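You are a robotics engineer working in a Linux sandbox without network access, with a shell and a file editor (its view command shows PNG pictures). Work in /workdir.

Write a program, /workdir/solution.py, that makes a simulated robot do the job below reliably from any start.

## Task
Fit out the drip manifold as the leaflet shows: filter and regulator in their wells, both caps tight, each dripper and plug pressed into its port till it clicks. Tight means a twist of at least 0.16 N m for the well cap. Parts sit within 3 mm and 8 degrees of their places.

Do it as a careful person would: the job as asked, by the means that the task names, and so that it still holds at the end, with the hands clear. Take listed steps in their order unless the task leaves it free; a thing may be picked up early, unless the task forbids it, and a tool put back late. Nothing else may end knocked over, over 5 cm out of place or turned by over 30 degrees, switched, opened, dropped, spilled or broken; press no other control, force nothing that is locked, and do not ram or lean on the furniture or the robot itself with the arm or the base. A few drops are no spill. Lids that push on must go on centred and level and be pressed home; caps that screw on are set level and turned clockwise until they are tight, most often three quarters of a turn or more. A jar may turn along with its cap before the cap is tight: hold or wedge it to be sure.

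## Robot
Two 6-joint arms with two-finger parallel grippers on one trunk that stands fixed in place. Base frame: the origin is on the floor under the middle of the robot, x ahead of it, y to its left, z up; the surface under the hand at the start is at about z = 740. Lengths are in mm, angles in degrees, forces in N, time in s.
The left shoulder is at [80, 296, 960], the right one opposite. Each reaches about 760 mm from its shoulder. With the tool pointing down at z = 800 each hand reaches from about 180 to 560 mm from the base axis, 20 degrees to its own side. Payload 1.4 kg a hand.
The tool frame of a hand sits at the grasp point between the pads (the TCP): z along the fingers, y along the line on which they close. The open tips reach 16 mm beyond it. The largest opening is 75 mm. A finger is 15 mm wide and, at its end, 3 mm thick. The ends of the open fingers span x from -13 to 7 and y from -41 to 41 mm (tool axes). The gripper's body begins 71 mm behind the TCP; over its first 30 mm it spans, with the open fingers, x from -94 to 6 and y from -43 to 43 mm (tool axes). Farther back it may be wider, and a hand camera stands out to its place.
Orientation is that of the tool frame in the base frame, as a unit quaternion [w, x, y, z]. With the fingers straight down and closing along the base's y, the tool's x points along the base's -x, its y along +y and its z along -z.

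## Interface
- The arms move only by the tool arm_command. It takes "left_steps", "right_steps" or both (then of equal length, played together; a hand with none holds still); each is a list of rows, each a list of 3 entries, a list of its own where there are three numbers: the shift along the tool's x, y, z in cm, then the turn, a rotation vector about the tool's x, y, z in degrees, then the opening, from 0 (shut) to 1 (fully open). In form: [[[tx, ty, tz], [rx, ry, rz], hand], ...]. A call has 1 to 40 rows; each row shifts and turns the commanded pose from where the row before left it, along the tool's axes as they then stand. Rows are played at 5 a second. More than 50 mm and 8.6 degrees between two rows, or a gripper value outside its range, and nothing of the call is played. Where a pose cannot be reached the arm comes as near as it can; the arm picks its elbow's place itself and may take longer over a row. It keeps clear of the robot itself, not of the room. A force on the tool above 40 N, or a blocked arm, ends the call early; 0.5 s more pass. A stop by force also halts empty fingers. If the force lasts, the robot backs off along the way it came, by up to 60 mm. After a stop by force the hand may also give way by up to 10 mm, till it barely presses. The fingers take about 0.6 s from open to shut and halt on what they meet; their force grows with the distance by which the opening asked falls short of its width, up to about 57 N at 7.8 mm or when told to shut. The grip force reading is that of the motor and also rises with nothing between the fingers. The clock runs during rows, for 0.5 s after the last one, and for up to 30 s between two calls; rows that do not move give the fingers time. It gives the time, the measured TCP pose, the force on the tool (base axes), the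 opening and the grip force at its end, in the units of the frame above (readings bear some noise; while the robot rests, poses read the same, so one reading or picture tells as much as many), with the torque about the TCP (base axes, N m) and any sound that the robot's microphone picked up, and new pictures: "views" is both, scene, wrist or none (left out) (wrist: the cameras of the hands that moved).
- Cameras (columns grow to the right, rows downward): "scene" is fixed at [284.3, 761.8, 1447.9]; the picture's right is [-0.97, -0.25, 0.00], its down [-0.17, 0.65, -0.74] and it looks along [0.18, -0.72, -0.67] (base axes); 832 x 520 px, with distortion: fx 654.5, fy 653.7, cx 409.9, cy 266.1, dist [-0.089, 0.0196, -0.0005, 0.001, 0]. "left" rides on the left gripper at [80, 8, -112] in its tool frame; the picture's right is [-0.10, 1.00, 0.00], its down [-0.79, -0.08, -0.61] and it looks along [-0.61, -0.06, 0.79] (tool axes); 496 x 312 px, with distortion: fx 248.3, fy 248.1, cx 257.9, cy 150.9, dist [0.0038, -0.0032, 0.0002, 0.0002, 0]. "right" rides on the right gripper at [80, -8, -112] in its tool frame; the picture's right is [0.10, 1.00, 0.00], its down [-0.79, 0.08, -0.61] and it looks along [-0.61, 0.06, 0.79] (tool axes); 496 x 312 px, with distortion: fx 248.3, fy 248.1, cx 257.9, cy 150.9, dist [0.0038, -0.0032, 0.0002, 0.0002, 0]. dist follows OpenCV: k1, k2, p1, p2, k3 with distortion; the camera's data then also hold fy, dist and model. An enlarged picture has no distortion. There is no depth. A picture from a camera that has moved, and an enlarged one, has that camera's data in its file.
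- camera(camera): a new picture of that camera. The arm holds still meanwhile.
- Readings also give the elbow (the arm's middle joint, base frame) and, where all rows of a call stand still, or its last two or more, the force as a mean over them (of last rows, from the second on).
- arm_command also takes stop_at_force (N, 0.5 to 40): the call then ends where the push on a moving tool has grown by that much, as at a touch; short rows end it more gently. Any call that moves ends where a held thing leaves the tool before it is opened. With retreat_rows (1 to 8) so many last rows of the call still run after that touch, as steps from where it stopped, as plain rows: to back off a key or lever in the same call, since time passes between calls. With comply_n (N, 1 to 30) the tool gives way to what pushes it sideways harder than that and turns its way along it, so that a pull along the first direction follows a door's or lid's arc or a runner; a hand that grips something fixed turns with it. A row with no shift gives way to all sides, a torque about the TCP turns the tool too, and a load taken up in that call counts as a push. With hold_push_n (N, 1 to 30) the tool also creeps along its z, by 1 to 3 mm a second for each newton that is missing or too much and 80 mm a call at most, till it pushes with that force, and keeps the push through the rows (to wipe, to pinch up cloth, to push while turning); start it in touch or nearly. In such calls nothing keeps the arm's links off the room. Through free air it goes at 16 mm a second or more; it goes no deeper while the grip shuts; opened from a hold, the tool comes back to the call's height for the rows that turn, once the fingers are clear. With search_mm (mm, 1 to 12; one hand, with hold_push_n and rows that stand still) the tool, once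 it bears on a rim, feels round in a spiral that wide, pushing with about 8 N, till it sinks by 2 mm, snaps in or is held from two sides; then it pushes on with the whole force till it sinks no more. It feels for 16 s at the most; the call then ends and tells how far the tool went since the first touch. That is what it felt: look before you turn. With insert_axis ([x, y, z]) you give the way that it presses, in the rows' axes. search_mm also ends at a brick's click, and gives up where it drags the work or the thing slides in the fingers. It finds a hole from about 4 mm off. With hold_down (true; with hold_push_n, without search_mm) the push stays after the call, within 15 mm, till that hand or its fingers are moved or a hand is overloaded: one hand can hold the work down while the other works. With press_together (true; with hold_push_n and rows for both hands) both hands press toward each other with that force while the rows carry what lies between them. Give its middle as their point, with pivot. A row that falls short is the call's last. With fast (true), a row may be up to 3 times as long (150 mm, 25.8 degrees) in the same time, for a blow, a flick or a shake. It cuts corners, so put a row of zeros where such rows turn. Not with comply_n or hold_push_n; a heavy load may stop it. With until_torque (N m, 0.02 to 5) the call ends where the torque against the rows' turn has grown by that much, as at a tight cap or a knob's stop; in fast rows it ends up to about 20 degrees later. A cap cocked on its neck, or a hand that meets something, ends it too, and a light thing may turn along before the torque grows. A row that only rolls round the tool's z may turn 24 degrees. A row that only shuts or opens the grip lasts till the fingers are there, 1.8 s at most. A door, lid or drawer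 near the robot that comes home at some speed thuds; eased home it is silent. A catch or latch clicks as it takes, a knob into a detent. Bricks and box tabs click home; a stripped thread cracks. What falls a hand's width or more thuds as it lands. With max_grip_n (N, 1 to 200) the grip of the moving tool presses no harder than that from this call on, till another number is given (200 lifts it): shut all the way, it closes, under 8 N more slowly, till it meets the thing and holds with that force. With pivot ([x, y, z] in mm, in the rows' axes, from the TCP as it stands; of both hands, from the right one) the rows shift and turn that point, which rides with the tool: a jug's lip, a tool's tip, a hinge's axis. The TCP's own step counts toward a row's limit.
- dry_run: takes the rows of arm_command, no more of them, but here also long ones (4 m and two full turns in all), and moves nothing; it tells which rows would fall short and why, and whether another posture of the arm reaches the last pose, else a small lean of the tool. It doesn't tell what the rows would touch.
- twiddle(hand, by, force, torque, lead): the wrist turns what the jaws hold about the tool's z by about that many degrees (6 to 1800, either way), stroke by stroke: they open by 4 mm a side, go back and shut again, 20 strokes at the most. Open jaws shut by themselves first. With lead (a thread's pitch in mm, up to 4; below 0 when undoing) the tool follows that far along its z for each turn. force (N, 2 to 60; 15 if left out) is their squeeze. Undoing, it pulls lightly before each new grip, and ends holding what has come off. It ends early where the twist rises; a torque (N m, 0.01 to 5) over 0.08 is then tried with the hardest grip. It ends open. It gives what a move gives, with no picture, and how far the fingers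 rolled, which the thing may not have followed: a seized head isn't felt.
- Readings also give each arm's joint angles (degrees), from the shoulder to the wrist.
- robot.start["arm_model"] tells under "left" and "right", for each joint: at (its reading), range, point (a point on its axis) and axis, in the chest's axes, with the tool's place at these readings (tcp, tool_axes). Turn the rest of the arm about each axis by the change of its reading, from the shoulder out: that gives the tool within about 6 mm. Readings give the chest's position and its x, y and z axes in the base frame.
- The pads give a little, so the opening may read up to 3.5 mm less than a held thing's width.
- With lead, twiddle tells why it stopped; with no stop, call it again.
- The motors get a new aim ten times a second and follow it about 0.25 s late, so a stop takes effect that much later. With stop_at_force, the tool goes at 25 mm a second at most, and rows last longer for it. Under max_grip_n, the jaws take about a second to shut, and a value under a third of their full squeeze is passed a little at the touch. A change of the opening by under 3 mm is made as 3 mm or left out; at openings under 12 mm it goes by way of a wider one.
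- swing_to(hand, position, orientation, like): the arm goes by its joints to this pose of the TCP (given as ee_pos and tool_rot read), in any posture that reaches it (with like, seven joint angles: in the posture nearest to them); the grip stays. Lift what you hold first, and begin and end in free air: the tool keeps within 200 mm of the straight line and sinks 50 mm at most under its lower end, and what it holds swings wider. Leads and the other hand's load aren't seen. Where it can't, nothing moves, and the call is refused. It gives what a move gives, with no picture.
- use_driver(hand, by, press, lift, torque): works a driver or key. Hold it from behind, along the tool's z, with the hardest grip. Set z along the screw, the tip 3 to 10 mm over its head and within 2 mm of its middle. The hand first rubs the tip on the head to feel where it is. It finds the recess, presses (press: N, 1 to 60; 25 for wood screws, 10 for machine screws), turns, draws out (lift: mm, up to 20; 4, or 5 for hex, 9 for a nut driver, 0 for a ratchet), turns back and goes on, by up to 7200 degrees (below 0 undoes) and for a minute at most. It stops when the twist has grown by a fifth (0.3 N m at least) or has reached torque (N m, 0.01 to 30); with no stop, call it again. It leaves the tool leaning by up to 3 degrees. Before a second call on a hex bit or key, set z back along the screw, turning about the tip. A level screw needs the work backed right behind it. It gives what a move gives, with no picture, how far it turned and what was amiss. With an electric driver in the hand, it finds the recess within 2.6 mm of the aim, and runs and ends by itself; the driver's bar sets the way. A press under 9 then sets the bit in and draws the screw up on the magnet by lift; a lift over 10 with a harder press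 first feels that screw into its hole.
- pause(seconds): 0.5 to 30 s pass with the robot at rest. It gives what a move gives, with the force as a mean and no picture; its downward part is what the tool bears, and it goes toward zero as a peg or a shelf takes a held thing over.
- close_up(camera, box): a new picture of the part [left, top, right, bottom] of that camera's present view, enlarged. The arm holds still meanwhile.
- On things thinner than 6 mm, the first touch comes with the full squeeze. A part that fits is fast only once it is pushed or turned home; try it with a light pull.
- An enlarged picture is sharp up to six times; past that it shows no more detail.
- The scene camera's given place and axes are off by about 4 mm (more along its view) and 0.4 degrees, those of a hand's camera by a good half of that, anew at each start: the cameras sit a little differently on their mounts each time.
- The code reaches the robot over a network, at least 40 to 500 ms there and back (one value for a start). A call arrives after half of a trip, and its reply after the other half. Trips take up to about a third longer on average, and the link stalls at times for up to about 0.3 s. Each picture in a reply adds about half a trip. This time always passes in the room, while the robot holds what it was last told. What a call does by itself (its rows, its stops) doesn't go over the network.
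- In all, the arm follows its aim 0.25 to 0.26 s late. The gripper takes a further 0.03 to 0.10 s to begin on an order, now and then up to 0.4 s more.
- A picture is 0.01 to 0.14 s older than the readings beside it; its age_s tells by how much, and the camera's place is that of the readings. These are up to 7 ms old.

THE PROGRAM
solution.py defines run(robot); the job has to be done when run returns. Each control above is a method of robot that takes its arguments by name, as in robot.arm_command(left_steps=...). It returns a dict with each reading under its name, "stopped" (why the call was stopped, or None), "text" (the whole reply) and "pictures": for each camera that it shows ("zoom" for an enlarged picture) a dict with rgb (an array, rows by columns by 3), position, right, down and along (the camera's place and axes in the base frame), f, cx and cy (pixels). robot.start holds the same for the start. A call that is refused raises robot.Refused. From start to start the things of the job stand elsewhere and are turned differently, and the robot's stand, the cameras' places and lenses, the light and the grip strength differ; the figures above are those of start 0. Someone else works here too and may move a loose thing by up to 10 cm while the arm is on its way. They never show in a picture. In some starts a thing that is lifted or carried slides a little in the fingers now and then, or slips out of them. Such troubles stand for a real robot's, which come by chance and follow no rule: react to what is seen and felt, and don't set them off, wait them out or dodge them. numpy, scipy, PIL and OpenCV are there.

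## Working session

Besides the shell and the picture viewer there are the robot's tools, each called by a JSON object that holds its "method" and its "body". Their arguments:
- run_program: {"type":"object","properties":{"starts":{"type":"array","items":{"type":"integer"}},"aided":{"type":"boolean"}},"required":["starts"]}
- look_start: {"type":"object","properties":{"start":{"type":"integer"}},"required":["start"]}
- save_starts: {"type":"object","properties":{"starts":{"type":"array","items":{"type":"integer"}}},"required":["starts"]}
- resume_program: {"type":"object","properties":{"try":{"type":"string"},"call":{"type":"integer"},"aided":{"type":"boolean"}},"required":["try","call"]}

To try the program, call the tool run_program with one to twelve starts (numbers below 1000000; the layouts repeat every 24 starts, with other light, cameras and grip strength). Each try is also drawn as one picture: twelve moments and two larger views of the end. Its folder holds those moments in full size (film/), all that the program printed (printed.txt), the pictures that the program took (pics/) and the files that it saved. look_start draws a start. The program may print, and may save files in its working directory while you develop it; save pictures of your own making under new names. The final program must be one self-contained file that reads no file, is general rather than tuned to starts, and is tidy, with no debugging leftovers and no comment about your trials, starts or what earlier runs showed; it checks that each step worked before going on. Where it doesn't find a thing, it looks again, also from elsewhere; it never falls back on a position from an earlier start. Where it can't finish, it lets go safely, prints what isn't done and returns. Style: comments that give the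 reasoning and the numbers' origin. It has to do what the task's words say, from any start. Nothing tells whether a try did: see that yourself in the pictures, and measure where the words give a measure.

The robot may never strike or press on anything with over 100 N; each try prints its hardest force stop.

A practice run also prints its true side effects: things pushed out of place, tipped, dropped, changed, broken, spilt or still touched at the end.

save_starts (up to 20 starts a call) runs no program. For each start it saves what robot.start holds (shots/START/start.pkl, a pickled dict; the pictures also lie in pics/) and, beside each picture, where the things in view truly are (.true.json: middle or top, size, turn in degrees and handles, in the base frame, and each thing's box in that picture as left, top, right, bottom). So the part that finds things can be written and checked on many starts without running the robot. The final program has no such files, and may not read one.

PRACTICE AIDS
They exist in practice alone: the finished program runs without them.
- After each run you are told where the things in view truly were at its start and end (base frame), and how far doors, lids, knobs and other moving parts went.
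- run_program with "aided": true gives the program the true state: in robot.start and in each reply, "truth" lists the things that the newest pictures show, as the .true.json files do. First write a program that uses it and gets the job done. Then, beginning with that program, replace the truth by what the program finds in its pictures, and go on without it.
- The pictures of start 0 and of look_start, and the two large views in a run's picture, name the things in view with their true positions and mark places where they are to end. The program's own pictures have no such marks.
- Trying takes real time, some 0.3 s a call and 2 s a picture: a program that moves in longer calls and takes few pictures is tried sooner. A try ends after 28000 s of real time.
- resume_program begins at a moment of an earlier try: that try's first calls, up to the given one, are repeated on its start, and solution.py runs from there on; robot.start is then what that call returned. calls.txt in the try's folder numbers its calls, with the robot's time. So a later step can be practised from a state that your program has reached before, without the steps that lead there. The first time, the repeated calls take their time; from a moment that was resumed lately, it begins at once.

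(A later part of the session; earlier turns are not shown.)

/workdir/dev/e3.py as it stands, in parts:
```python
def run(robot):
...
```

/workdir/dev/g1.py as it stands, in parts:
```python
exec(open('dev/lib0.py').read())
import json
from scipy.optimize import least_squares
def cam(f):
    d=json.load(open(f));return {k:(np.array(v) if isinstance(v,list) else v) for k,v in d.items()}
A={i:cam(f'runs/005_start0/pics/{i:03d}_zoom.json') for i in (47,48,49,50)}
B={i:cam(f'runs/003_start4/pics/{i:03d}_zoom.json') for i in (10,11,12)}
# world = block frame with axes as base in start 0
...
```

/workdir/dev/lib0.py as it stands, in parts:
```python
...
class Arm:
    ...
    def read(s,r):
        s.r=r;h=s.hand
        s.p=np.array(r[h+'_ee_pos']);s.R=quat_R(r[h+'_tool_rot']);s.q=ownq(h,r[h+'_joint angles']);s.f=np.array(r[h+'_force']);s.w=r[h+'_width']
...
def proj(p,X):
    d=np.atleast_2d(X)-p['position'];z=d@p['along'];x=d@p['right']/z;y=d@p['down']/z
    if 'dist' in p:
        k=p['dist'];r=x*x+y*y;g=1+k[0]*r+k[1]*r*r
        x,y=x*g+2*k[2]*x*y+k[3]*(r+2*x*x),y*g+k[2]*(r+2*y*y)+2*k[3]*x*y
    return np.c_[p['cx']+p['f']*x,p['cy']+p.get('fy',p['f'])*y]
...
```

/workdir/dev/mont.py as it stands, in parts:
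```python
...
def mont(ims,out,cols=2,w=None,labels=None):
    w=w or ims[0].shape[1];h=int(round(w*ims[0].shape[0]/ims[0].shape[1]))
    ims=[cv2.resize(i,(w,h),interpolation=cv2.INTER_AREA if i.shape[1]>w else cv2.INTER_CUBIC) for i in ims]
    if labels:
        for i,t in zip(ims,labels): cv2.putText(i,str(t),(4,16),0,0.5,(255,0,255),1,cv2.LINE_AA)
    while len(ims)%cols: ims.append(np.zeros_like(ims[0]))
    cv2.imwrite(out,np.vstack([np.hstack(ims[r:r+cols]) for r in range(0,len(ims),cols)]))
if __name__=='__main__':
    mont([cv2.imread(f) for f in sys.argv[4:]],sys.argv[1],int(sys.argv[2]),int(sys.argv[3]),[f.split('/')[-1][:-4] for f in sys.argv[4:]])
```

{"method": "run_program", "body": {"starts": [0,5,12], "aided": true}}

```text
start 0: the program ran to its end; ended at 183 s after 112 calls; force stops 0; side effects: none; picture: runs/006_start0/film.png
truly, at the start (base frame, mm): mesh filter middle [575.0, 145.0, 767.0], turned -97.0 degrees; pressure regulator middle [356.0, 163.0, 767.0], turned 32.0 degrees; well cap middle [468.0, 322.0, 756.0], turned -89.0 degrees; well cap middle [294.0, 281.0, 756.0], turned -178.0 degrees; red dripper middle [347.0, 9.0, 751.0], turned -76.0 degrees; blue dripper middle [361.0, 77.0, 751.0], turned 53.0 degrees; blanking plug middle [398.0, -41.0, 749.0], turned -164.0 degrees; green dripper middle [349.0, -55.0, 751.0], turned 92.0 degrees; green dripper middle [640.0, -232.0, 751.0], turned 83.0 degrees; blanking plug middle [534.0, -101.0, 749.0], turned 73.0 degrees; red dripper middle [543.0, -279.0, 751.0], turned 90.0 degrees; blue dripper middle [623.0, -17.0, 751.0], turned -165.0 degrees; dripper block middle [490.0, -180.0, 749.0], turned -90.0 degrees
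truly, at the end (base frame, mm): mesh filter middle [575.0, 145.0, 767.0], turned -97.0 degrees; pressure regulator middle [356.0, 163.0, 767.0], turned 32.0 degrees; well cap middle [468.0, 322.0, 756.0], turned -89.0 degrees; well cap middle [294.0, 281.0, 756.0], turned -178.0 degrees; red dripper middle [347.0, 9.0, 751.0], turned -76.0 degrees; blue dripper middle [361.0, 77.0, 751.0], turned 53.0 degrees; blanking plug middle [398.0, -41.0, 749.0], turned -164.0 degrees; green dripper middle [349.0, -55.0, 751.0], turned 92.0 degrees; green dripper middle [640.0, -232.0, 751.0], turned 83.0 degrees; blanking plug middle [534.0, -101.0, 749.0], turned 73.0 degrees; red dripper middle [543.0, -279.0, 751.0], turned 90.0 degrees; blue dripper middle [623.0, -17.0, 751.0], turned -165.0 degrees
.71  2.4 ] [-1.1  -0.49  0.58] F [-7.5  2.5 -1.8] w 75.1 
l t98.4 cmd [441.6  217.13 905.5 ] err [-1.5   1.77 -7.9 ] [ 1.2   1.4  -1.14] F [ 7.1 -0.9  0.8] w 75.1 
r t107.4 cmd [433.78  59.27 895.08] err [-5.98 -5.07  4.62] [-0.7   0.45 -0.69] F [-5.4 -4.8 -1.1] w 75.1 
r t109.4 cmd [419.49  -6.78 889.84] err [-0.49 -1.62 -9.74] [-2.02  0.43  1.02] F [5.8 4.8 0.2] w 75.1 
r t112.6 cmd [445.88   5.37 897.35] err [-0.08  0.93  7.05] [-0.19 -1.74  1.28] F [-7.7 -6.9 -2.6] w 75.1 
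r t116.2 cmd [410.92  53.51 893.08] err [1.68 0.39 8.32] [ 1.45 -0.35  0.7 ] F [1.  0.6 1.8] w 75.1 
r t118.6 cmd [424.   -27.53 913.07] err [ -1.4   -1.37 -11.37] [-1.63  1.28 -0.97] F [7.9 5.4 1.5] w 75.1 
r t121.4 cmd [353.44  12.27 899.56] err [-2.14 -1.57 -8.46] [-1.15  1.79  1.03] F [3.7 3.8 0.4] w 75.1 
r t126.0 cmd [429.77 -90.97 887.44] err [-2.07 -1.63 -8.14] [-1.46  1.05 -0.96] F [5.5 3.9 0.3] w 75.1 
r t130.4 cmd [344.71   6.8  885.61] err [-1.11 -2.1  -8.31] [-0.85  1.72  0.89] F [ 4.5  5.6 -0.2] w 75.1 
r t133.5 cmd [394.69 -12.61 879.06] err [ 0.31  0.11 -3.46] [-1.03  0.66 -1.08] F [3.1 3.4 0.1] w 75.1 
r t137.1 cmd [443.01  17.49 876.14] err [0.39 0.31 6.56] [ 1.92 -0.3  -1.07] F [-5.7 -8.4 -0.8] w 75.1 
r t140.2 cmd [371.05  69.74 887.46] err [  3.55  -6.44 -10.46] [-2.31  0.58  0.02] F [ 5.6  5.  -0.3] w 75.1 
r t142.2 cmd [375.89  69.22 906.31] err [ 1.11 -2.52  5.59] [ 0.87 -1.09  0.63] F [-4.9 -4.9 -1.5] w 75.1 
r t145.4 cmd [354.1  -11.24 875.27] err [-4.2   1.74 -7.47] [-1.    1.63  1.55] F [ 3.9  5.1 -0.8] w 75.1 
r t148.8 cmd [ 425.29 -125.    889.72] err [-1.49 -1.    2.08] [-0.37 -1.1  -0.66] F [-6.5  0.2 -0.5] w 75.1 
r t151.8 cmd [419.75  80.54 894.54] err [-0.35  0.46  6.96] [ 1.26 -0.49  1.23] F [-7.2 -6.6 -1.8] w 75.1 
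r t154.0 cmd [436.33  63.87 875.07] err [-2.53  0.83 -0.07] [ 0.54  1.19 -0.5 ] F [3.5 4.3 1.4] w 75.1 
r t156.6 cmd [470.08 -91.58 875.27] err [ 5.02 -1.32 -9.97] [-1.28  0.06 -0.92] F [ 5.3  2.1 -0.3] w 75.1 
r t159.2 cmd [457.37 -21.42 898.23] err [-0.07  0.32  7.67] [ 1.49 -1.02  1.08] F [-8.3 -6.1 -2.5] w 75.1 
r t164.6 cmd [335.2  142.82 886.72] err [-0.5   0.58  7.68] [1.01 0.45 0.92] F [-2.8 -7.5 -0.7] w 75.1 
r t167.8 cmd [432.47  68.89 883.02] err [ -1.67  -4.39 -15.82] [-1.85  1.15 -1.25] F [8.  6.8 0.6] w 75.1 
r t171.8 cmd [474.7  -68.01 896.16] err [  1.2    4.01 -11.76] [-0.26  0.38 -0.34] F [ 5.8  4.5 -0.1] w 75.1 
r t177.2 cmd [328.98 -14.58 877.94] err [-1.18 -1.92 -6.24] [-1.39  1.63  0.89] F [ 3.7  4.5 -0.1] w 75.1

start 5: the program ran to its end; ended at 179 s after 112 calls; force stops 0; side effects: none; picture: runs/006_start5/film.png
truly, at the start (base frame, mm): mesh filter middle [671.0, 264.0, 767.0], turned 87.0 degrees; pressure regulator middle [611.0, 257.0, 767.0], turned 153.0 degrees; well cap middle [331.0, -56.0, 756.0], turned -42.0 degrees; well cap middle [543.0, 225.0, 756.0], turned 19.0 degrees; red dripper middle [371.0, -180.0, 751.0], turned 51.0 degrees; blue dripper middle [449.0, -435.0, 751.0], turned 74.0 degrees; blanking plug middle [463.0, -251.0, 749.0], turned -47.0 degrees; green dripper middle [574.0, -78.0, 752.0], turned 1.0 degrees; green dripper middle [359.0, -126.0, 751.0], turned 162.0 degrees; blanking plug middle [628.0, -209.0, 749.0], turned 70.0 degrees; red dripper middle [376.0, -246.0, 751.0], turned -73.0 degrees; blue dripper middle [571.0, -400.0, 751.0], turned -95.0 degrees; dripper block middle [490.0, -330.0, 749.0], turned -90.0 degrees
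truly, at the end (base frame, mm): mesh filter middle [671.0, 264.0, 767.0], turned 87.0 degrees; pressure regulator middle [611.0, 257.0, 767.0], turned 153.0 degrees; well cap middle [331.0, -56.0, 756.0], turned -42.0 degrees; well cap middle [543.0, 225.0, 756.0], turned 19.0 degrees; red dripper middle [371.0, -180.0, 751.0], turned 51.0 degrees; blue dripper middle [449.0, -435.0, 751.0], turned 74.0 degrees; blanking plug middle [463.0, -251.0, 749.0], turned -47.0 degrees; green dripper middle [574.0, -78.0, 752.0], turned 1.0 degrees; green dripper middle [359.0, -126.0, 751.0], turned 162.0 degrees; blanking plug middle [628.0, -209.0, 749.0], turned 70.0 degrees; red dripper middle [376.0, -246.0, 751.0], turned -73.0 degrees; blue dripper middle [571.0, -400.0, 751.0], turned -95.0 degrees; dripper block middle [490.0, -330.0, 749.0], turned -90.0 degrees
08 1.38 0.48] F [ 3.1 -1.9 -0.6] w 75.0 
l t89.7 cmd [455.46  -2.14 885.61] err [ -3.86   1.64 -14.01] [1.93 1.68 0.62] F [ 5.5 -4.7 -0.3] w 75.0 
r t98.8 cmd [ 372.91 -140.65  879.06] err [-0.51 -1.45 -3.86] [-0.91  1.08 -1.02] F [4.5 2.3 1. ] w 75.0 
r t103.1 cmd [431.92 -87.04 902.58] err [-1.02 -0.56  4.52] [ 1.32 -0.47  0.53] F [-8.2 -6.3 -2.7] w 75.0 
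r t107.4 cmd [ 436.68 -122.36  876.14] err [ 0.42 -4.04 -8.74] [-1.42  1.17 -1.21] F [ 7.2  3.9 -0.4] w 75.0 
r t110.3 cmd [353.99 -57.83 887.46] err [ 3.11 -2.67 -4.76] [-1.7   0.25 -0.08] F [4.5 4.  1.1] w 75.0 
r t112.1 cmd [360.94 -58.74 906.31] err [-1.64 -0.66  0.29] [ 0.05 -0.7   0.85] F [-4.2 -3.9 -0.8] w 75.0 
r t115.4 cmd [ 440.27 -108.94  902.56] err [-3.17  3.44  3.84] [ 0.97 -0.8  -0.5 ] F [-8.6 -4.5 -2.6] w 75.0 
r t118.8 cmd [406.56 -70.97 949.83] err [ 5.14  3.67 -9.93] [-0.79 -0.34  1.04] F [7.8 5.1 1.9] w 75.0 
r t120.9 cmd [ 443.3  -141.19  912.51] err [ 0.4  -0.51  4.19] [-0.21 -1.16 -0.63] F [-9.2 -4.  -2.6] w 75.0 
r t125.5 cmd [ 340.53 -128.59  875.27] err [-0.03  1.79 -3.27] [ 0.15  1.49 -0.32] F [ 4.2  1.6 -1.1] w 75.0 
r t129.3 cmd [394.34  26.51 906.41] err [-1.04 -1.21  4.19] [ 1.  -0.2  0.8] F [-5.8 -7.1 -1.7] w 75.0 
r t136.4 cmd [ 487.9  -113.64  891.53] err [-0.8  -0.16  5.17] [-0.66 -1.05 -0.51] F [-4.9 -1.1 -1.3] w 75.0 
r t139.4 cmd [ 395.21 -255.19  889.72] err [ 0.99  4.09 -3.02] [0.44 1.01 1.09] F [5.8 0.3 1.3] w 75.0 
r t142.4 cmd [ 435.58 -192.02  926.31] err [-0.68  0.62  2.49] [ 0.78 -0.9   0.56] F [-7.1 -1.5 -2. ] w 75.0 
r t144.9 cmd [403.09 -56.53 894.54] err [-0.89  0.93 -8.54] [-0.69  1.67  0.65] F [5.8 3.7 0.4] w 75.0 
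r t146.8 cmd [421.83 -75.68 875.07] err [-0.93  3.78 -3.47] [ 0.36  1.21 -0.25] F [4.2 2.7 0.8] w 75.0 
r t151.6 cmd [431.26 -43.85 890.05] err [-1.96  4.25  4.55] [ 1.02 -0.6   1.06] F [-4.  -2.7 -1.7] w 75.0 
r t157.7 cmd [ 436.97 -234.79  875.27] err [-1.57  0.49 -9.17] [-0.93  2.05 -0.46] F [ 6.5  0.  -0.4] w 75.0 
r t160.0 cmd [ 440.77 -163.6   898.23] err [-1.17  0.6   2.07] [ 0.82 -0.52  0.76] F [-7.1 -3.5 -0.9] w 75.0 
r t165.4 cmd [342.22  22.84 886.72] err [-2.42 -1.04  2.88] [1.03 0.44 0.82] F [-2.4 -7.1 -1.9] w 75.0 
r t167.9 cmd [402.91   0.75 901.75] err [ 0.09 -0.35  5.55] [ 0.62 -1.48 -0.68] F [-7.6 -8.  -2.1] w 75.0 
r t170.6 cmd [421.79 -69.87 883.02] err [ -1.19  -0.73 -10.12] [-1.21  1.43 -0.73] F [6.3 3.1 0.9] w 75.0 
r t173.6 cmd [446.61  13.2  874.28] err [0.99 0.1  5.72] [ 1.14 -0.7   0.42] F [-7.8 -6.  -1.7] w 75.0

start 12: the program ran to its end; ended at 176 s after 112 calls; force stops 0; side effects: none; picture: runs/006_start12/film.png
truly, at the start (base frame, mm): mesh filter middle [587.0, 178.0, 767.0], turned 151.0 degrees; pressure regulator middle [520.0, 363.0, 767.0], turned -157.0 degrees; well cap middle [358.0, 40.0, 756.0], turned -18.0 degrees; well cap middle [496.0, 304.0, 756.0], turned -56.0 degrees; red dripper middle [326.0, -126.0, 751.0], turned 77.0 degrees; blue dripper middle [345.0, -200.0, 751.0], turned 89.0 degrees; blanking plug middle [622.0, 81.0, 749.0], turned 5.0 degrees; green dripper middle [339.0, -72.0, 751.0], turned -117.0 degrees; green dripper middle [444.0, -283.0, 751.0], turned -5.0 degrees; blanking plug middle [517.0, -313.0, 749.0], turned -148.0 degrees; red dripper middle [651.0, -130.0, 751.0], turned -55.0 degrees; blue dripper middle [619.0, -199.0, 751.0], turned 32.0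 degrees; dripper block middle [490.0, -180.0, 749.0], turned -90.0 degrees
truly, at the end (base frame, mm): mesh filter middle [587.0, 178.0, 767.0], turned 151.0 degrees; pressure regulator middle [520.0, 363.0, 767.0], turned -157.0 degrees; well cap middle [358.0, 40.0, 756.0], turned -18.0 degrees; well cap middle [496.0, 304.0, 756.0], turned -56.0 degrees; red dripper middle [326.0, -126.0, 751.0], turned 77.0 degrees; blue dripper middle [345.0, -200.0, 751.0], turned 89.0 degrees; blanking plug middle [622.0, 81.0, 749.0], turned 5.0 degrees; green dripper middle [339.0, -72.0, 751.0], turned -117.0 degrees; green dripper middle [444.0, -283.0, 751.0], turned -5.0 degrees; blanking plug middle [517.0, -313.0, 749.0], turned -148.0 degrees; red dripper middle [651.0, -130.0, 751.0], turned -55.0 degrees; blue dripper middle [619.0, -199.0, 751.0], turned 32.0 degrees
-1.01 -0.56  0.42] F [-8.   2.4 -1.4] w 75.0 
l t95.1 cmd [441.6  217.13 905.5 ] err [-2.8   0.77 -8.4 ] [ 1.2   1.76 -1.17] F [ 7.7 -0.6 -0.2] w 75.0 
r t103.9 cmd [433.78  59.27 895.08] err [-6.88 -5.17  2.72] [-0.76  0.57 -0.84] F [-6.5 -6.4 -1.1] w 75.0 
r t105.8 cmd [419.49  -6.78 889.84] err [ -1.09  -2.42 -10.74] [-2.09  0.81  1.01] F [5.5 5.  0. ] w 75.0 
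r t108.8 cmd [445.88   5.37 897.35] err [0.12 0.83 7.05] [ 0.01 -1.9   1.27] F [-10.4  -5.4  -3.3] w 75.0 
r t112.0 cmd [410.92  53.51 893.08] err [ 0.88 -0.01  8.12] [1.27 0.09 0.8 ] F [-4.3 -4.2 -0.4] w 75.0 
r t114.3 cmd [424.   -27.53 913.07] err [ -1.4   -2.37 -11.17] [-1.71  1.14 -0.99] F [8.3 5.3 0.5] w 75.0 
r t117.0 cmd [353.44  12.27 899.56] err [-1.44 -1.47 -9.46] [-1.11  2.16  1.27] F [4.4 5.1 0.4] w 75.0 
r t121.3 cmd [429.77 -90.97 887.44] err [-1.97 -0.63 -9.14] [-1.39  1.36 -0.9 ] F [ 5.   3.8 -0.4] w 75.0 
r t125.6 cmd [344.71   6.8  885.61] err [-0.51 -2.1  -9.61] [-1.22  1.96  0.91] F [ 4.6  4.7 -1. ] w 75.0 
r t128.8 cmd [394.69 -12.61 879.06] err [-1.79 -0.99 -8.76] [-1.5   1.08 -0.87] F [ 3.7  3.4 -0.6] w 75.0 
r t132.3 cmd [443.01  17.49 876.14] err [-0.21  0.31  6.26] [ 1.92 -0.14 -0.91] F [-8.1 -8.9 -1.4] w 75.0 
r t135.1 cmd [371.05  69.74 887.46] err [  2.65  -5.84 -11.66] [-2.33  0.54  0.16] F [ 4.8  4.8 -0.4] w 75.0 
r t137.0 cmd [375.89  69.22 906.31] err [ 0.11 -2.72  4.29] [ 0.41 -0.91  0.69] F [-4.7 -6.3 -1.8] w 75.0 
r t139.9 cmd [354.1  -11.24 875.27] err [-4.6   0.64 -8.67] [-1.2   1.68  1.74] F [ 3.4  4.6 -0.3] w 75.0 
r t143.2 cmd [ 425.29 -125.    889.72] err [-1.39 -1.7   1.78] [-0.43 -0.79 -1.12] F [-6.4 -2.1 -0.7] w 75.0 
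r t146.0 cmd [419.75  80.54 894.54] err [-0.95  1.26  6.66] [ 1.24 -0.63  1.09] F [-6.5 -6.6 -1.7] w 75.0 
r t148.0 cmd [436.33  63.87 875.07] err [-2.43  1.23  0.33] [ 0.54  1.19 -0.5 ] F [2.9 3.4 1.7] w 75.0 
r t150.6 cmd [470.08 -91.58 875.27] err [  5.42  -2.32 -11.37] [-1.32  0.37 -1.09] F [ 6.7  2.9 -0.3] w 75.0 
r t153.1 cmd [457.37 -21.42 898.23] err [1.23 0.62 6.97] [ 1.51 -0.99  0.83] F [-7.1 -4.5 -1.6] w 75.0 
r t158.2 cmd [335.2  142.82 886.72] err [-0.7  -0.02  6.78] [1.07 0.71 1.17] F [-4.1 -8.  -2.3] w 75.0 
r t161.3 cmd [432.47  68.89 883.02] err [ -1.27  -3.59 -15.32] [-2.01  1.2  -1.02] F [8.7 8.  0.9] w 75.0 
r t165.1 cmd [474.7  -68.01 896.16] err [  0.     2.81 -14.46] [-0.63  0.83 -0.46] F [7.7 5.4 1. ] w 75.0 
r t170.3 cmd [328.98 -14.58 877.94] err [-0.38 -1.52 -7.34] [-1.21  1.75  0.71] F [ 4.   4.8 -0.2] w 75.0
```

```bash
cd /workdir; mkdir -p src; cat > src/10_geometry.py <<'EOF'
import cv2
import numpy as np
from scipy.spatial.transform import Rotation


# --------------------------------------------------------------------------------------
# Geometry. Poses are 4 x 4 matrices, lengths mm, angles degrees.
# --------------------------------------------------------------------------------------

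UP = np.array([0.0, 0.0, 1.0])


def rot(x=0.0, y=0.0, z=0.0):
    """Rotation matrix of a rotation vector."""
    return cv2.Rodrigues(np.radians([x, y, z]))[0]


def rotvec(matrix):
    return np.degrees(Rotation.from_matrix(matrix[:3, :3]).as_rotvec())


def pose(position=(0, 0, 0), rotation=np.eye(3)):
    out = np.eye(4)
    out[:3, :3], out[:3, 3] = rotation, position
    return out


def inv(frame):
    return pose(-frame[:3, :3].T @ frame[:3, 3], frame[:3, :3].T)


def apply(frame, points):
    return np.asarray(points, float) @ frame[:3, :3].T + frame[:3, 3]


def about(point, rotation):
    """The motion that turns about a point."""
    return pose(point - rotation @ point, rotation)


def raised(frame, height):
    return pose(height * UP) @ frame


def norm(vectors):
    return np.linalg.norm(vectors, axis=-1)


def unit(vectors):
    return vectors / np.maximum(norm(vectors), 1e-9)[..., None]


def heading(vector):
    return np.degrees(np.arctan2(vector[1], vector[0]))


def angle(a, b):
    return np.degrees(np.arccos(np.clip(unit(a) @ unit(b), -1, 1)))


def align(a, b):
    """The smallest rotation that takes direction a to direction b."""
    axis = np.cross(a, b)
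    if norm(axis) < 1e-9:
        axis = np.cross(a, [0.6, 0.8, 0.0])
    return rot(*(unit(axis) * angle(a, b)))


def blend(a, b, share):
    """The pose that share of the straight way from a to b."""
    turn = rotvec(b[:3, :3] @ a[:3, :3].T)
    return pose(a[:3, 3] + share * (b[:3, 3] - a[:3, 3]), rot(*(share * turn)) @ a[:3, :3])


EOF
cat > src/20_solids.py <<'EOF'
# --------------------------------------------------------------------------------------
# Solids. Each can be hit by rays (to draw it and to tell what it hides) and can list
# points on the edges that it shows to an eye.
# --------------------------------------------------------------------------------------

class Lathe:
    """A solid of revolution about z. The profile runs from the foot's middle round the
    outside to the top's middle as (radius, height, paint of the band that ends there)."""

    def __init__(self, profile, place=np.eye(4)):
        self.place = place
        self.r, self.z = np.array([p[:2] for p in profile], float).T
        self.paint = np.array([p[2] for p in profile[1:]])

    def hit(self, eye, rays):
        """Distance along each ray to the surface (inf for a miss), and the paint there."""
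        r0, z0, dr, dz = self.r[:-1], self.z[:-1], np.diff(self.r), np.diff(self.z)
        flat = dz == 0
        slope = dr / np.where(flat, 1, dz)
        at_eye, rise = r0 + slope * (eye[2] - z0), rays[:, 2:] + 1e-12
        across, toward = (rays[:, :2] ** 2).sum(1)[:, None], (rays[:, :2] @ eye[:2])[:, None]
        a, b = across - (slope * rise) ** 2, toward - at_eye * slope * rise
        c = eye[:2] @ eye[:2] - at_eye ** 2
        best = np.full(a.shape, np.inf)
        with np.errstate(invalid="ignore", divide="ignore"):
            root = np.sqrt(b * b - a * c)
            for sign in (1, -1):
                t = np.where(flat, (z0 - eye[2]) / rise, (sign * root - b) / a)
                radius = np.sqrt(eye[:2] @ eye[:2] + 2 * t * toward + t * t * across)
                along = np.where(flat, (radius - r0) / dr, (eye[2] + t * rise - z0) / dz)
                best = np.where((along >= 0) & (along <= 1) & (t > 0) & (t < best), t, best)
        return best.min(1), self.paint[best.argmin(1)]

    def edges(self, eye, gap):
        """Points and tangents, a gap apart, on the rims and the outline."""
        points, tangents = [], []
        for r, z in zip(self.r[1:-1], self.z[1:-1]):
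            turn = np.linspace(0, 2 * np.pi, max(6, int(2 * np.pi * r / gap)), endpoint=False)
            cos, sin = np.cos(turn), np.sin(turn)
            points.append(np.c_[r * cos, r * sin, np.full(len(turn), z)])
            tangents.append(np.c_[-sin, cos, 0 * turn])
        for r0, z0, dr, dz in zip(self.r, self.z, np.diff(self.r), np.diff(self.z)):
            cos = (r0 + dr / dz * (eye[2] - z0)) / max(norm(eye[:2]), 1e-6) if dz else 2
            count = int(round(abs(dz) / gap))
            if abs(cos) < 1 and count:
                share = (np.arange(count)[:, None] + 0.5) / count
                for side in (1, -1):
                    out = rot(z=heading(eye) + side * np.degrees(np.arccos(cos)))[:, 0]
                    points.append((r0 + share * dr) * out + (z0 + share * dz) * UP)
                    tangents.append(np.tile(unit(dr * out + dz * UP), (count, 1)))
        return np.vstack(points), np.vstack(tangents)

    def bounds(self):
        """Middle and half sizes of the box round it."""
        return (UP * (self.z.min() + self.z.max()) / 2,
                np.array([self.r.max(), self.r.max(), np.ptp(self.z) / 2]))

    def distance(self, points):
        """Distance to the cylinder round it, below zero inside."""
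        middle, half = self.bounds()
        return box_distance(np.c_[norm(points[:, :2]), points[:, 2] - middle[2]], half[1:])


class Slab:
    """A box between two corners, its edges rounded by a radius."""

    def __init__(self, low, high, paint, rounding=0.0):
        self.place = pose(np.add(low, high) / 2)
        self.half, self.paint, self.rounding = np.subtract(high, low) / 2, paint, rounding

    def _cross(self, eye, rays, half):
        ends = (np.array([-half, half])[:, None] - eye) / (rays + 1e-12)
        near, far = ends.min(0).max(1), ends.max(0).min(1)
        return np.where((near <= far) & (near > 0), near, np.inf)

    def hit(self, eye, rays):
        return self._cross(eye, rays, self.half - 0.3 * self.rounding), np.full(len(rays), self.paint)

    def edges(self, eye, gap):
        core, points, tangents = self.half - self.rounding, [], []
        for axis in range(3):
            count = int(round(core[axis] / gap))
            for signs in ((1, 1), (1, -1), (-1, 1), (-1, -1)):
                line = np.tile(np.insert(np.array(signs, float), axis, 0), (count, 1))
                line[:, axis] = (2 * np.arange(count) + 1) / max(count, 1) - 1
                points.append(line * core)
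                tangents.append(np.tile(np.eye(3)[axis], (count, 1)))
        points, tangents = np.vstack(points), np.vstack(tangents)
        if not self.rounding:
            return points, tangents
        # A rounded edge shows only as outline: where it bulges away from both of its faces.
        out = unit(np.cross(tangents, points - eye))
        out *= np.sign((out * points).sum(1))[:, None]
        shown = (out * points >= -1e-9).all(1)
        return (points + self.rounding * out)[shown], tangents[shown]

    def bounds(self):
        return np.zeros(3), self.half

    def distance(self, points):
        return box_distance(points, self.half)


def box_distance(points, half):
    beyond = np.abs(points) - half
    return norm(np.maximum(beyond, 0)) + np.minimum(beyond.max(1), 0)


class Body:
    """Solids at their poses in a common frame."""

    def __init__(self, solids=(), place=np.eye(4)):
        self.pieces = [(solid, place @ solid.place) for solid in solids]

    def __add__(self, other):
        both = Body()
        both.pieces = self.pieces + other.pieces
        return both

    def hit(self, eye, rays):
        depth, paint = np.full(len(rays), np.inf), np.full(len(rays), -1)
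        for solid, place in self.pieces:
            middle, half = solid.bounds()
            to_middle = apply(place, middle) - eye
            near = np.flatnonzero(to_middle @ to_middle - (rays @ to_middle) ** 2 < half @ half)
            if len(near):
                t, colour = solid.hit(apply(inv(place), eye), rays[near] @ place[:3, :3])
                nearer = t < depth[near]
                depth[near[nearer]], paint[near[nearer]] = t[nearer], colour[nearer]
        return depth, paint

    def hides(self, eye, points):
        return self.hit(eye, unit(points - eye))[0] < norm(points - eye) - 0.3

    def edges(self, eye, gap):
        """The edge points that the body itself doesn't hide, with their tangents."""
        points, tangents = [], []
        for solid, place in self.pieces:
            p, t = solid.edges(apply(inv(place), eye), gap)
            points.append(apply(place, p))
            tangents.append(t @ place[:3, :3].T)
        points, tangents = np.vstack(points), np.vstack(tangents)
        shown = ~self.hides(eye, points)
        return points[shown], tangents[shown]

    def distance(self, points):
        least = np.full(len(points), np.inf)
        for solid, place in self.pieces:
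            least = np.minimum(least, solid.distance(apply(inv(place), points)))
        return least


EOF
cat > dev/g2.py <<'EOF'
# refine the manifold's dimensions from many pictures
import pickle,sys
for f in ('10_geometry','20_solids'): exec(open(f'src/{f}.py').read())
np.set_printoptions(precision=2,suppress=True,linewidth=170)
P0=dict(bx=72,by0=-178,by1=178,bz=12,hx=42,hy0=-170,hy1=2,hz=38,px=26,py=-18,pp=44,pz=50,pr=9,pc=5.3,ph=3.3,pd=2,
 wF=120,wR=48,wz=68,nr=17,sz=56,sr=22,fr=14,rr=12,lx0=-62.5,lx1=-49.5,ll=19,fx0=49.5,fx1=62.5,Lx0=-47,Lx1=-33,Ll=25,kx=10,ky=-280)
def model(P):
    g=lambda k:P[k];S=[Slab([-g('bx'),g('by0'),-1],[g('bx'),g('by1'),g('bz')],0,1.0),Slab([-g('hx'),g('hy0'),g('bz')-2],[g('hx'),g('hy1'),g('hz')],1,4)]
    port=[(0,g('hz'),1),(g('pr'),g('hz'),1),(g('pr'),g('pz'),1),(g('pc'),g('pz'),1),(g('ph'),g('pz')-g('pd'),1),(g('ph'),g('hz')+1,1),(0,g('hz')+1,1)]
    for i in range(4):
        y=g('py')-i*g('pp')
        for s in (1,-1): S.append(Lathe(port,pose([s*g('px'),y,0])))
        S.append(Slab([g('lx0'),y-g('ll'),g('bz')-1.5],[g('lx1'),y+g('ll'),g('bz')+.1],2))
        S.append(Slab([g('fx0'),y-g('ll'),g('bz')-1.5],[g('fx1'),y+g('ll'),g('bz')+.1],2))
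    for y,r in ((g('wF'),g('fr')),(g('wR'),g('rr'))):
        S.append(Lathe([(0,g('bz'),1),(g('sr'),g('bz'),1),(g('sr'),g('sz'),1),(g('nr'),g('sz'),1),(g('nr'),g('wz'),1),(r,g('wz'),1),(r,30,1),(0,30,1)],pose([0,y,0])))
        S.append(Slab([g('Lx0'),y-g('Ll'),g('bz')-1.5],[g('Lx1'),y+g('Ll'),g('bz')+.1],2))
    S.append(Slab([g('kx')-88,g('ky')-44,0],[g('kx')+88,g('ky')+44,18],3))
    return Body(S)
pipe=Body([Lathe([(0,0,1),(10,0,1),(10,160,1),(14,160,1),(14,180,1),(0,180,1)],pose([0,0,26],rot(x=-90)))])
def load(run,tag):
    out=[]
    for d in pickle.load(open(run+'/pics.pkl','rb')):
        if d['tag']=='scene':
            b=[t for t in d['truth'] if t['name']=='dripper block'][0];M=pose(np.array(b['centre'])-[0,0,9],rot(z=b['yaw']+90))@pose([-10,280,0])
        if d['tag'] in tag:
            u,_,vt=np.linalg.svd(np.c_[d['right'],d['down'],d['along']])
            d['T0']=inv(M)@pose(d['position'],u@vt);d['T']=d['T0'].copy();d['run']=run;d['M']=M;out.append(d)
    return out
def pj(d,X,T=None):
    c=apply(inv(d['T'] if T is None else T),X);return c[:,:2]/c[:,2:]*d['f']+[d['cx'],d['cy']]
def draw(d,B,s=1):
    im=cv2.resize(d['rgb'][:,:,::-1],None,fx=s,fy=s,interpolation=cv2.INTER_CUBIC).copy();X,_=B.edges(d['T'][:3,3],1.5)
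    for u in pj(d,X):
        if abs(u).max()<3000: cv2.circle(im,tuple((((u+.5)*s-.5)*16).astype(int)),12,(0,255,0),-1,cv2.LINE_AA,4)
    return im
def search(d,X,Tn,L):
    if 'img' not in d: d['img']=cv2.GaussianBlur(d['rgb'].astype(np.float32),(0,0),.7)
    u=pj(d,X);t=unit(pj(d,X+.05*Tn)-u);n=np.c_[-t[:,1],t[:,0]];k=np.arange(-L-1.5,L+1.6,.5)
    g=(u[:,None]+k[None,:,None]*n[:,None]).astype(np.float32)
    pr=sum(cv2.remap(d['img'],g+(o*t[:,None]).astype(np.float32),None,cv2.INTER_LINEAR,borderMode=cv2.BORDER_REPLICATE) for o in(-1.5,0,1.5))/3
    e=norm(pr[:,2:]-pr[:,:-2])/np.sqrt(pr[:,1:-1].mean(2)+10);k=k[1:-1]
    pk=(e[:,1:-1]>=e[:,2:])&(e[:,1:-1]>e[:,:-2]);sc=e[:,1:-1]*pk*np.exp(-(k[1:-1]/L)**2);i=sc.argmax(1)+1;r=np.arange(len(i))
    a,b,c=e[r,i-1],e[r,i],e[r,i+1];off=k[i]+.5*np.clip(.5*(a-c)/np.minimum(a-2*b+c,-1e-6),-.5,.5)
    H,W=d['rgb'].shape[:2]
    w=np.clip(b/1.2-.25,0,1)*(sc.max(1)>0)*(u>4).all(1)*(u<[W-4,H-4]).all(1)
    return u,n,off,w
if __name__=='__main__':
    from mont import mont
    V=sum([load(f'runs/006_start{s}',['sman']) for s in (0,5,12)],[])
    mont([draw(V[i],model(P0)) for i in (5,8,10,13)],'v/a.jpg',2,750)
EOF
PYTHONPATH=dev python3 dev/g2.py
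```

```text
Traceback (most recent call last):
  File "/workdir/dev/g2.py", line 3, in <module>
    for f in ('10_geometry','20_solids'): exec(open(f'src/{f}.py').read())
                                          ~~~~^^^^^^^^^^^^^^^^^^^^^^^^^^^^
  File "<string>", line 1, in <module>
ModuleNotFoundError: No module named 'cv2'
```

View /workdir/v/a.jpg

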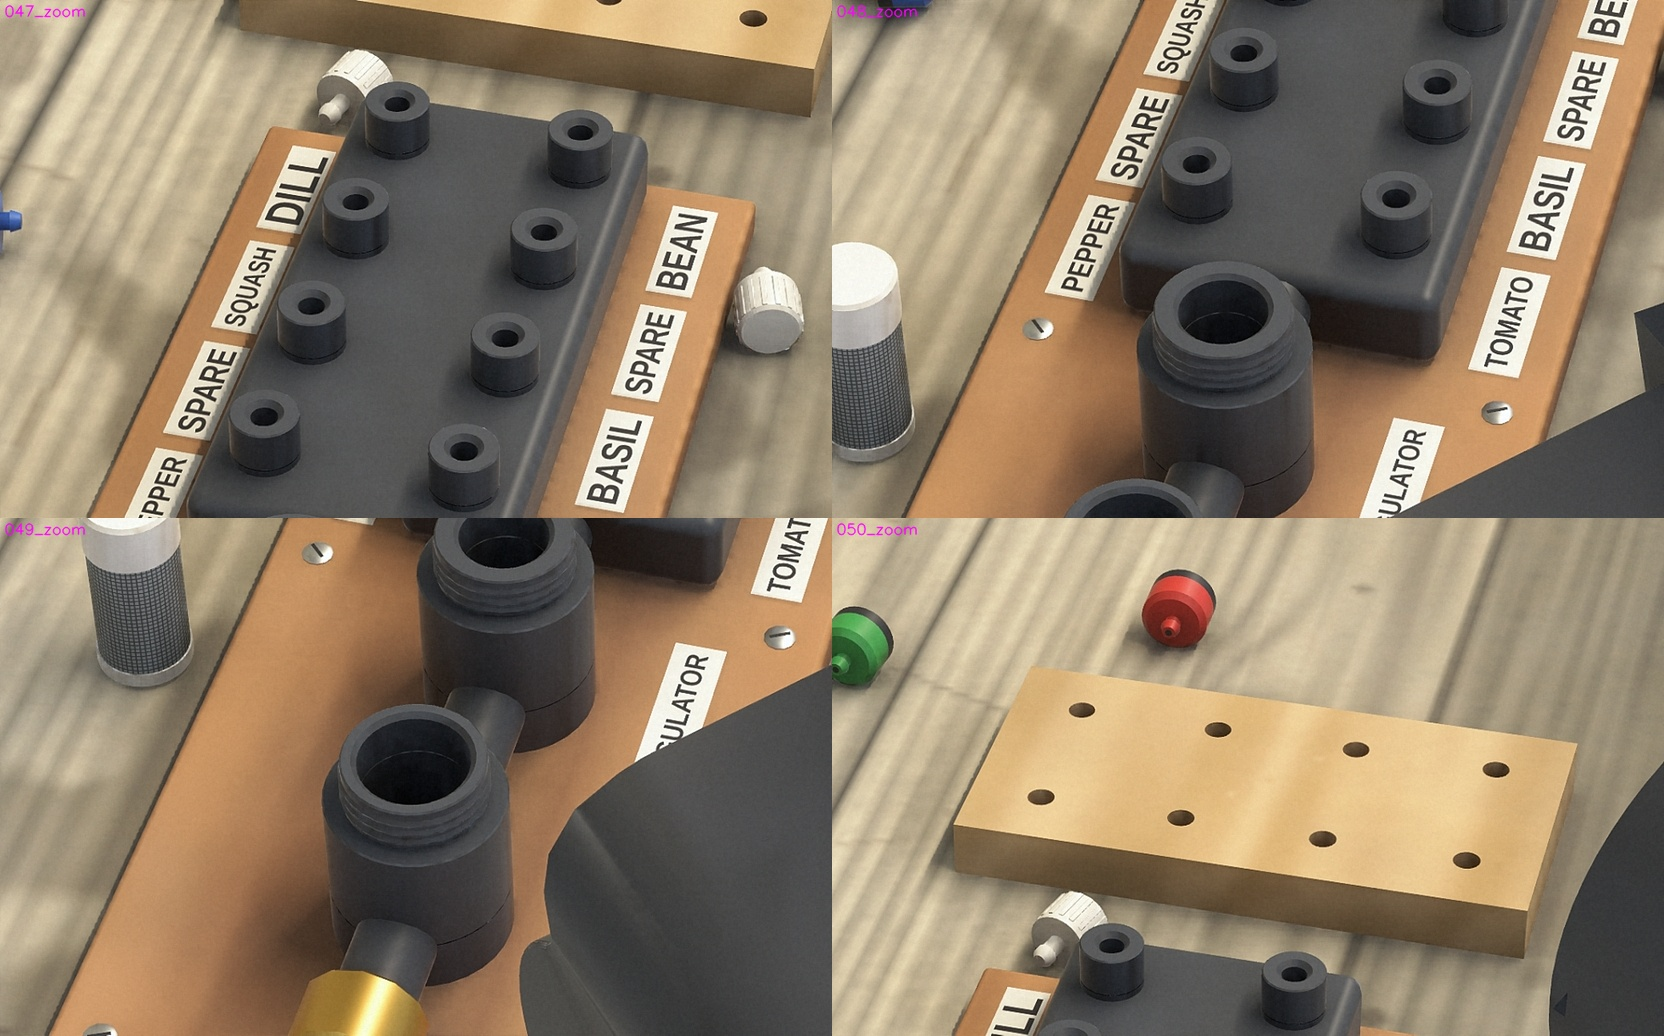

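```bash
cd /workdir; python3 dev/g2.py
```

```text
Traceback (most recent call last):
  File "/workdir/dev/g2.py", line 50, in <module>
    V=sum([load(f'runs/006_start{s}',['sman']) for s in (0,5,12)],[])
           ~~~~^^^^^^^^^^^^^^^^^^^^^^^^^^^^^^^
  File "/workdir/dev/g2.py", line 25, in load
    b=[t for t in d['truth'] if t['name']=='dripper block'][0];M=pose(np.array(b['centre'])-[0,0,9],rot(z=b['yaw']+90))@pose([-10,280,0])
      ~~~~~~~~~~~~~~~~~~~~~~~~~~~~~~~~~~~~~~~~~~~~~~~~~~~~~^^^
IndexError: list index out of range
```

View /workdir/v/a.jpg

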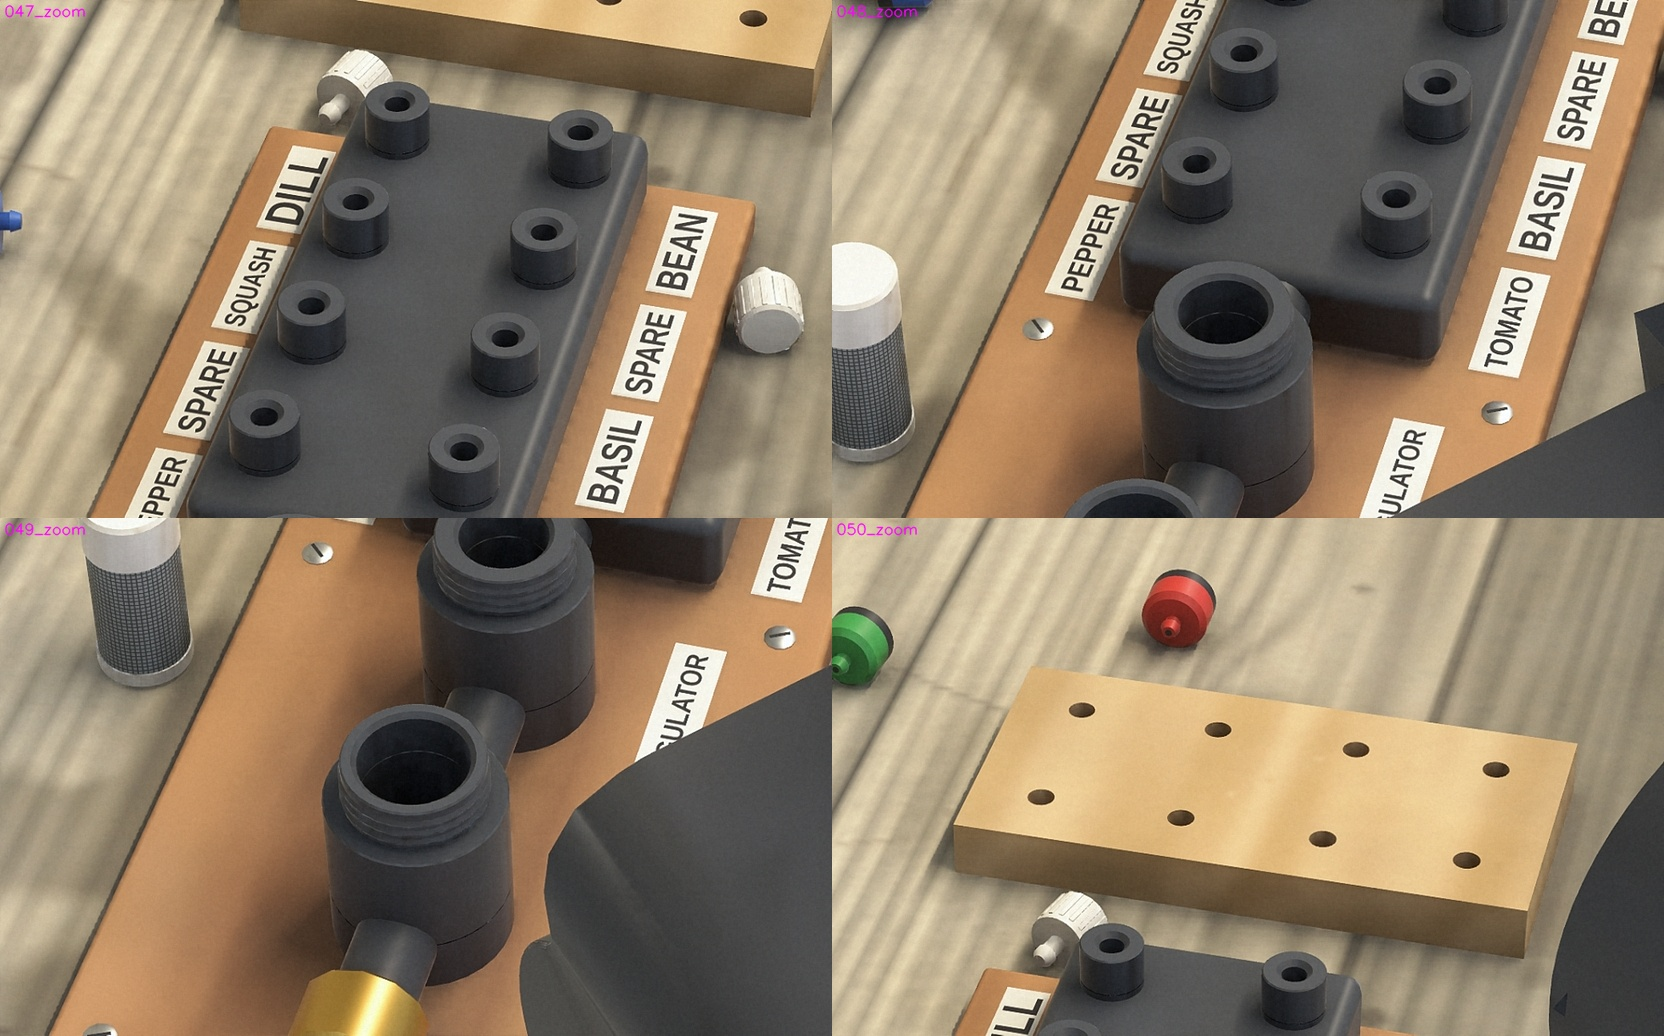

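```bash
cd /workdir; python3 - <<'EOF'
s=open('dev/g2.py').read()
s=s.replace("""        if d['tag']=='scene':
            b=[t for t in d['truth'] if t['name']=='dripper block'][0];M=pose(np.array(b['centre'])-[0,0,9],rot(z=b['yaw']+90))@pose([-10,280,0])
""","")
s=s.replace("def load(run,tag):\n    out=[]","""import json
def trueM(s):
    b=[t for c in ('scene','left','right') for t in json.load(open(f'shots/{s%24}/pics/000_{c}.true.json'))['things'] if t['name']=='dripper block'][0]
    return pose(np.array(b['centre'])-[0,0,9],rot(z=b['yaw']+90))@pose([-10,280,0])
def load(run,tag):
    out=[];M=trueM(int(run.split('start')[1]))""")
open('dev/g2.py','w').write(s)
EOF
rm v/a.jpg; python3 dev/g2.py
```

```text
(no output)
```

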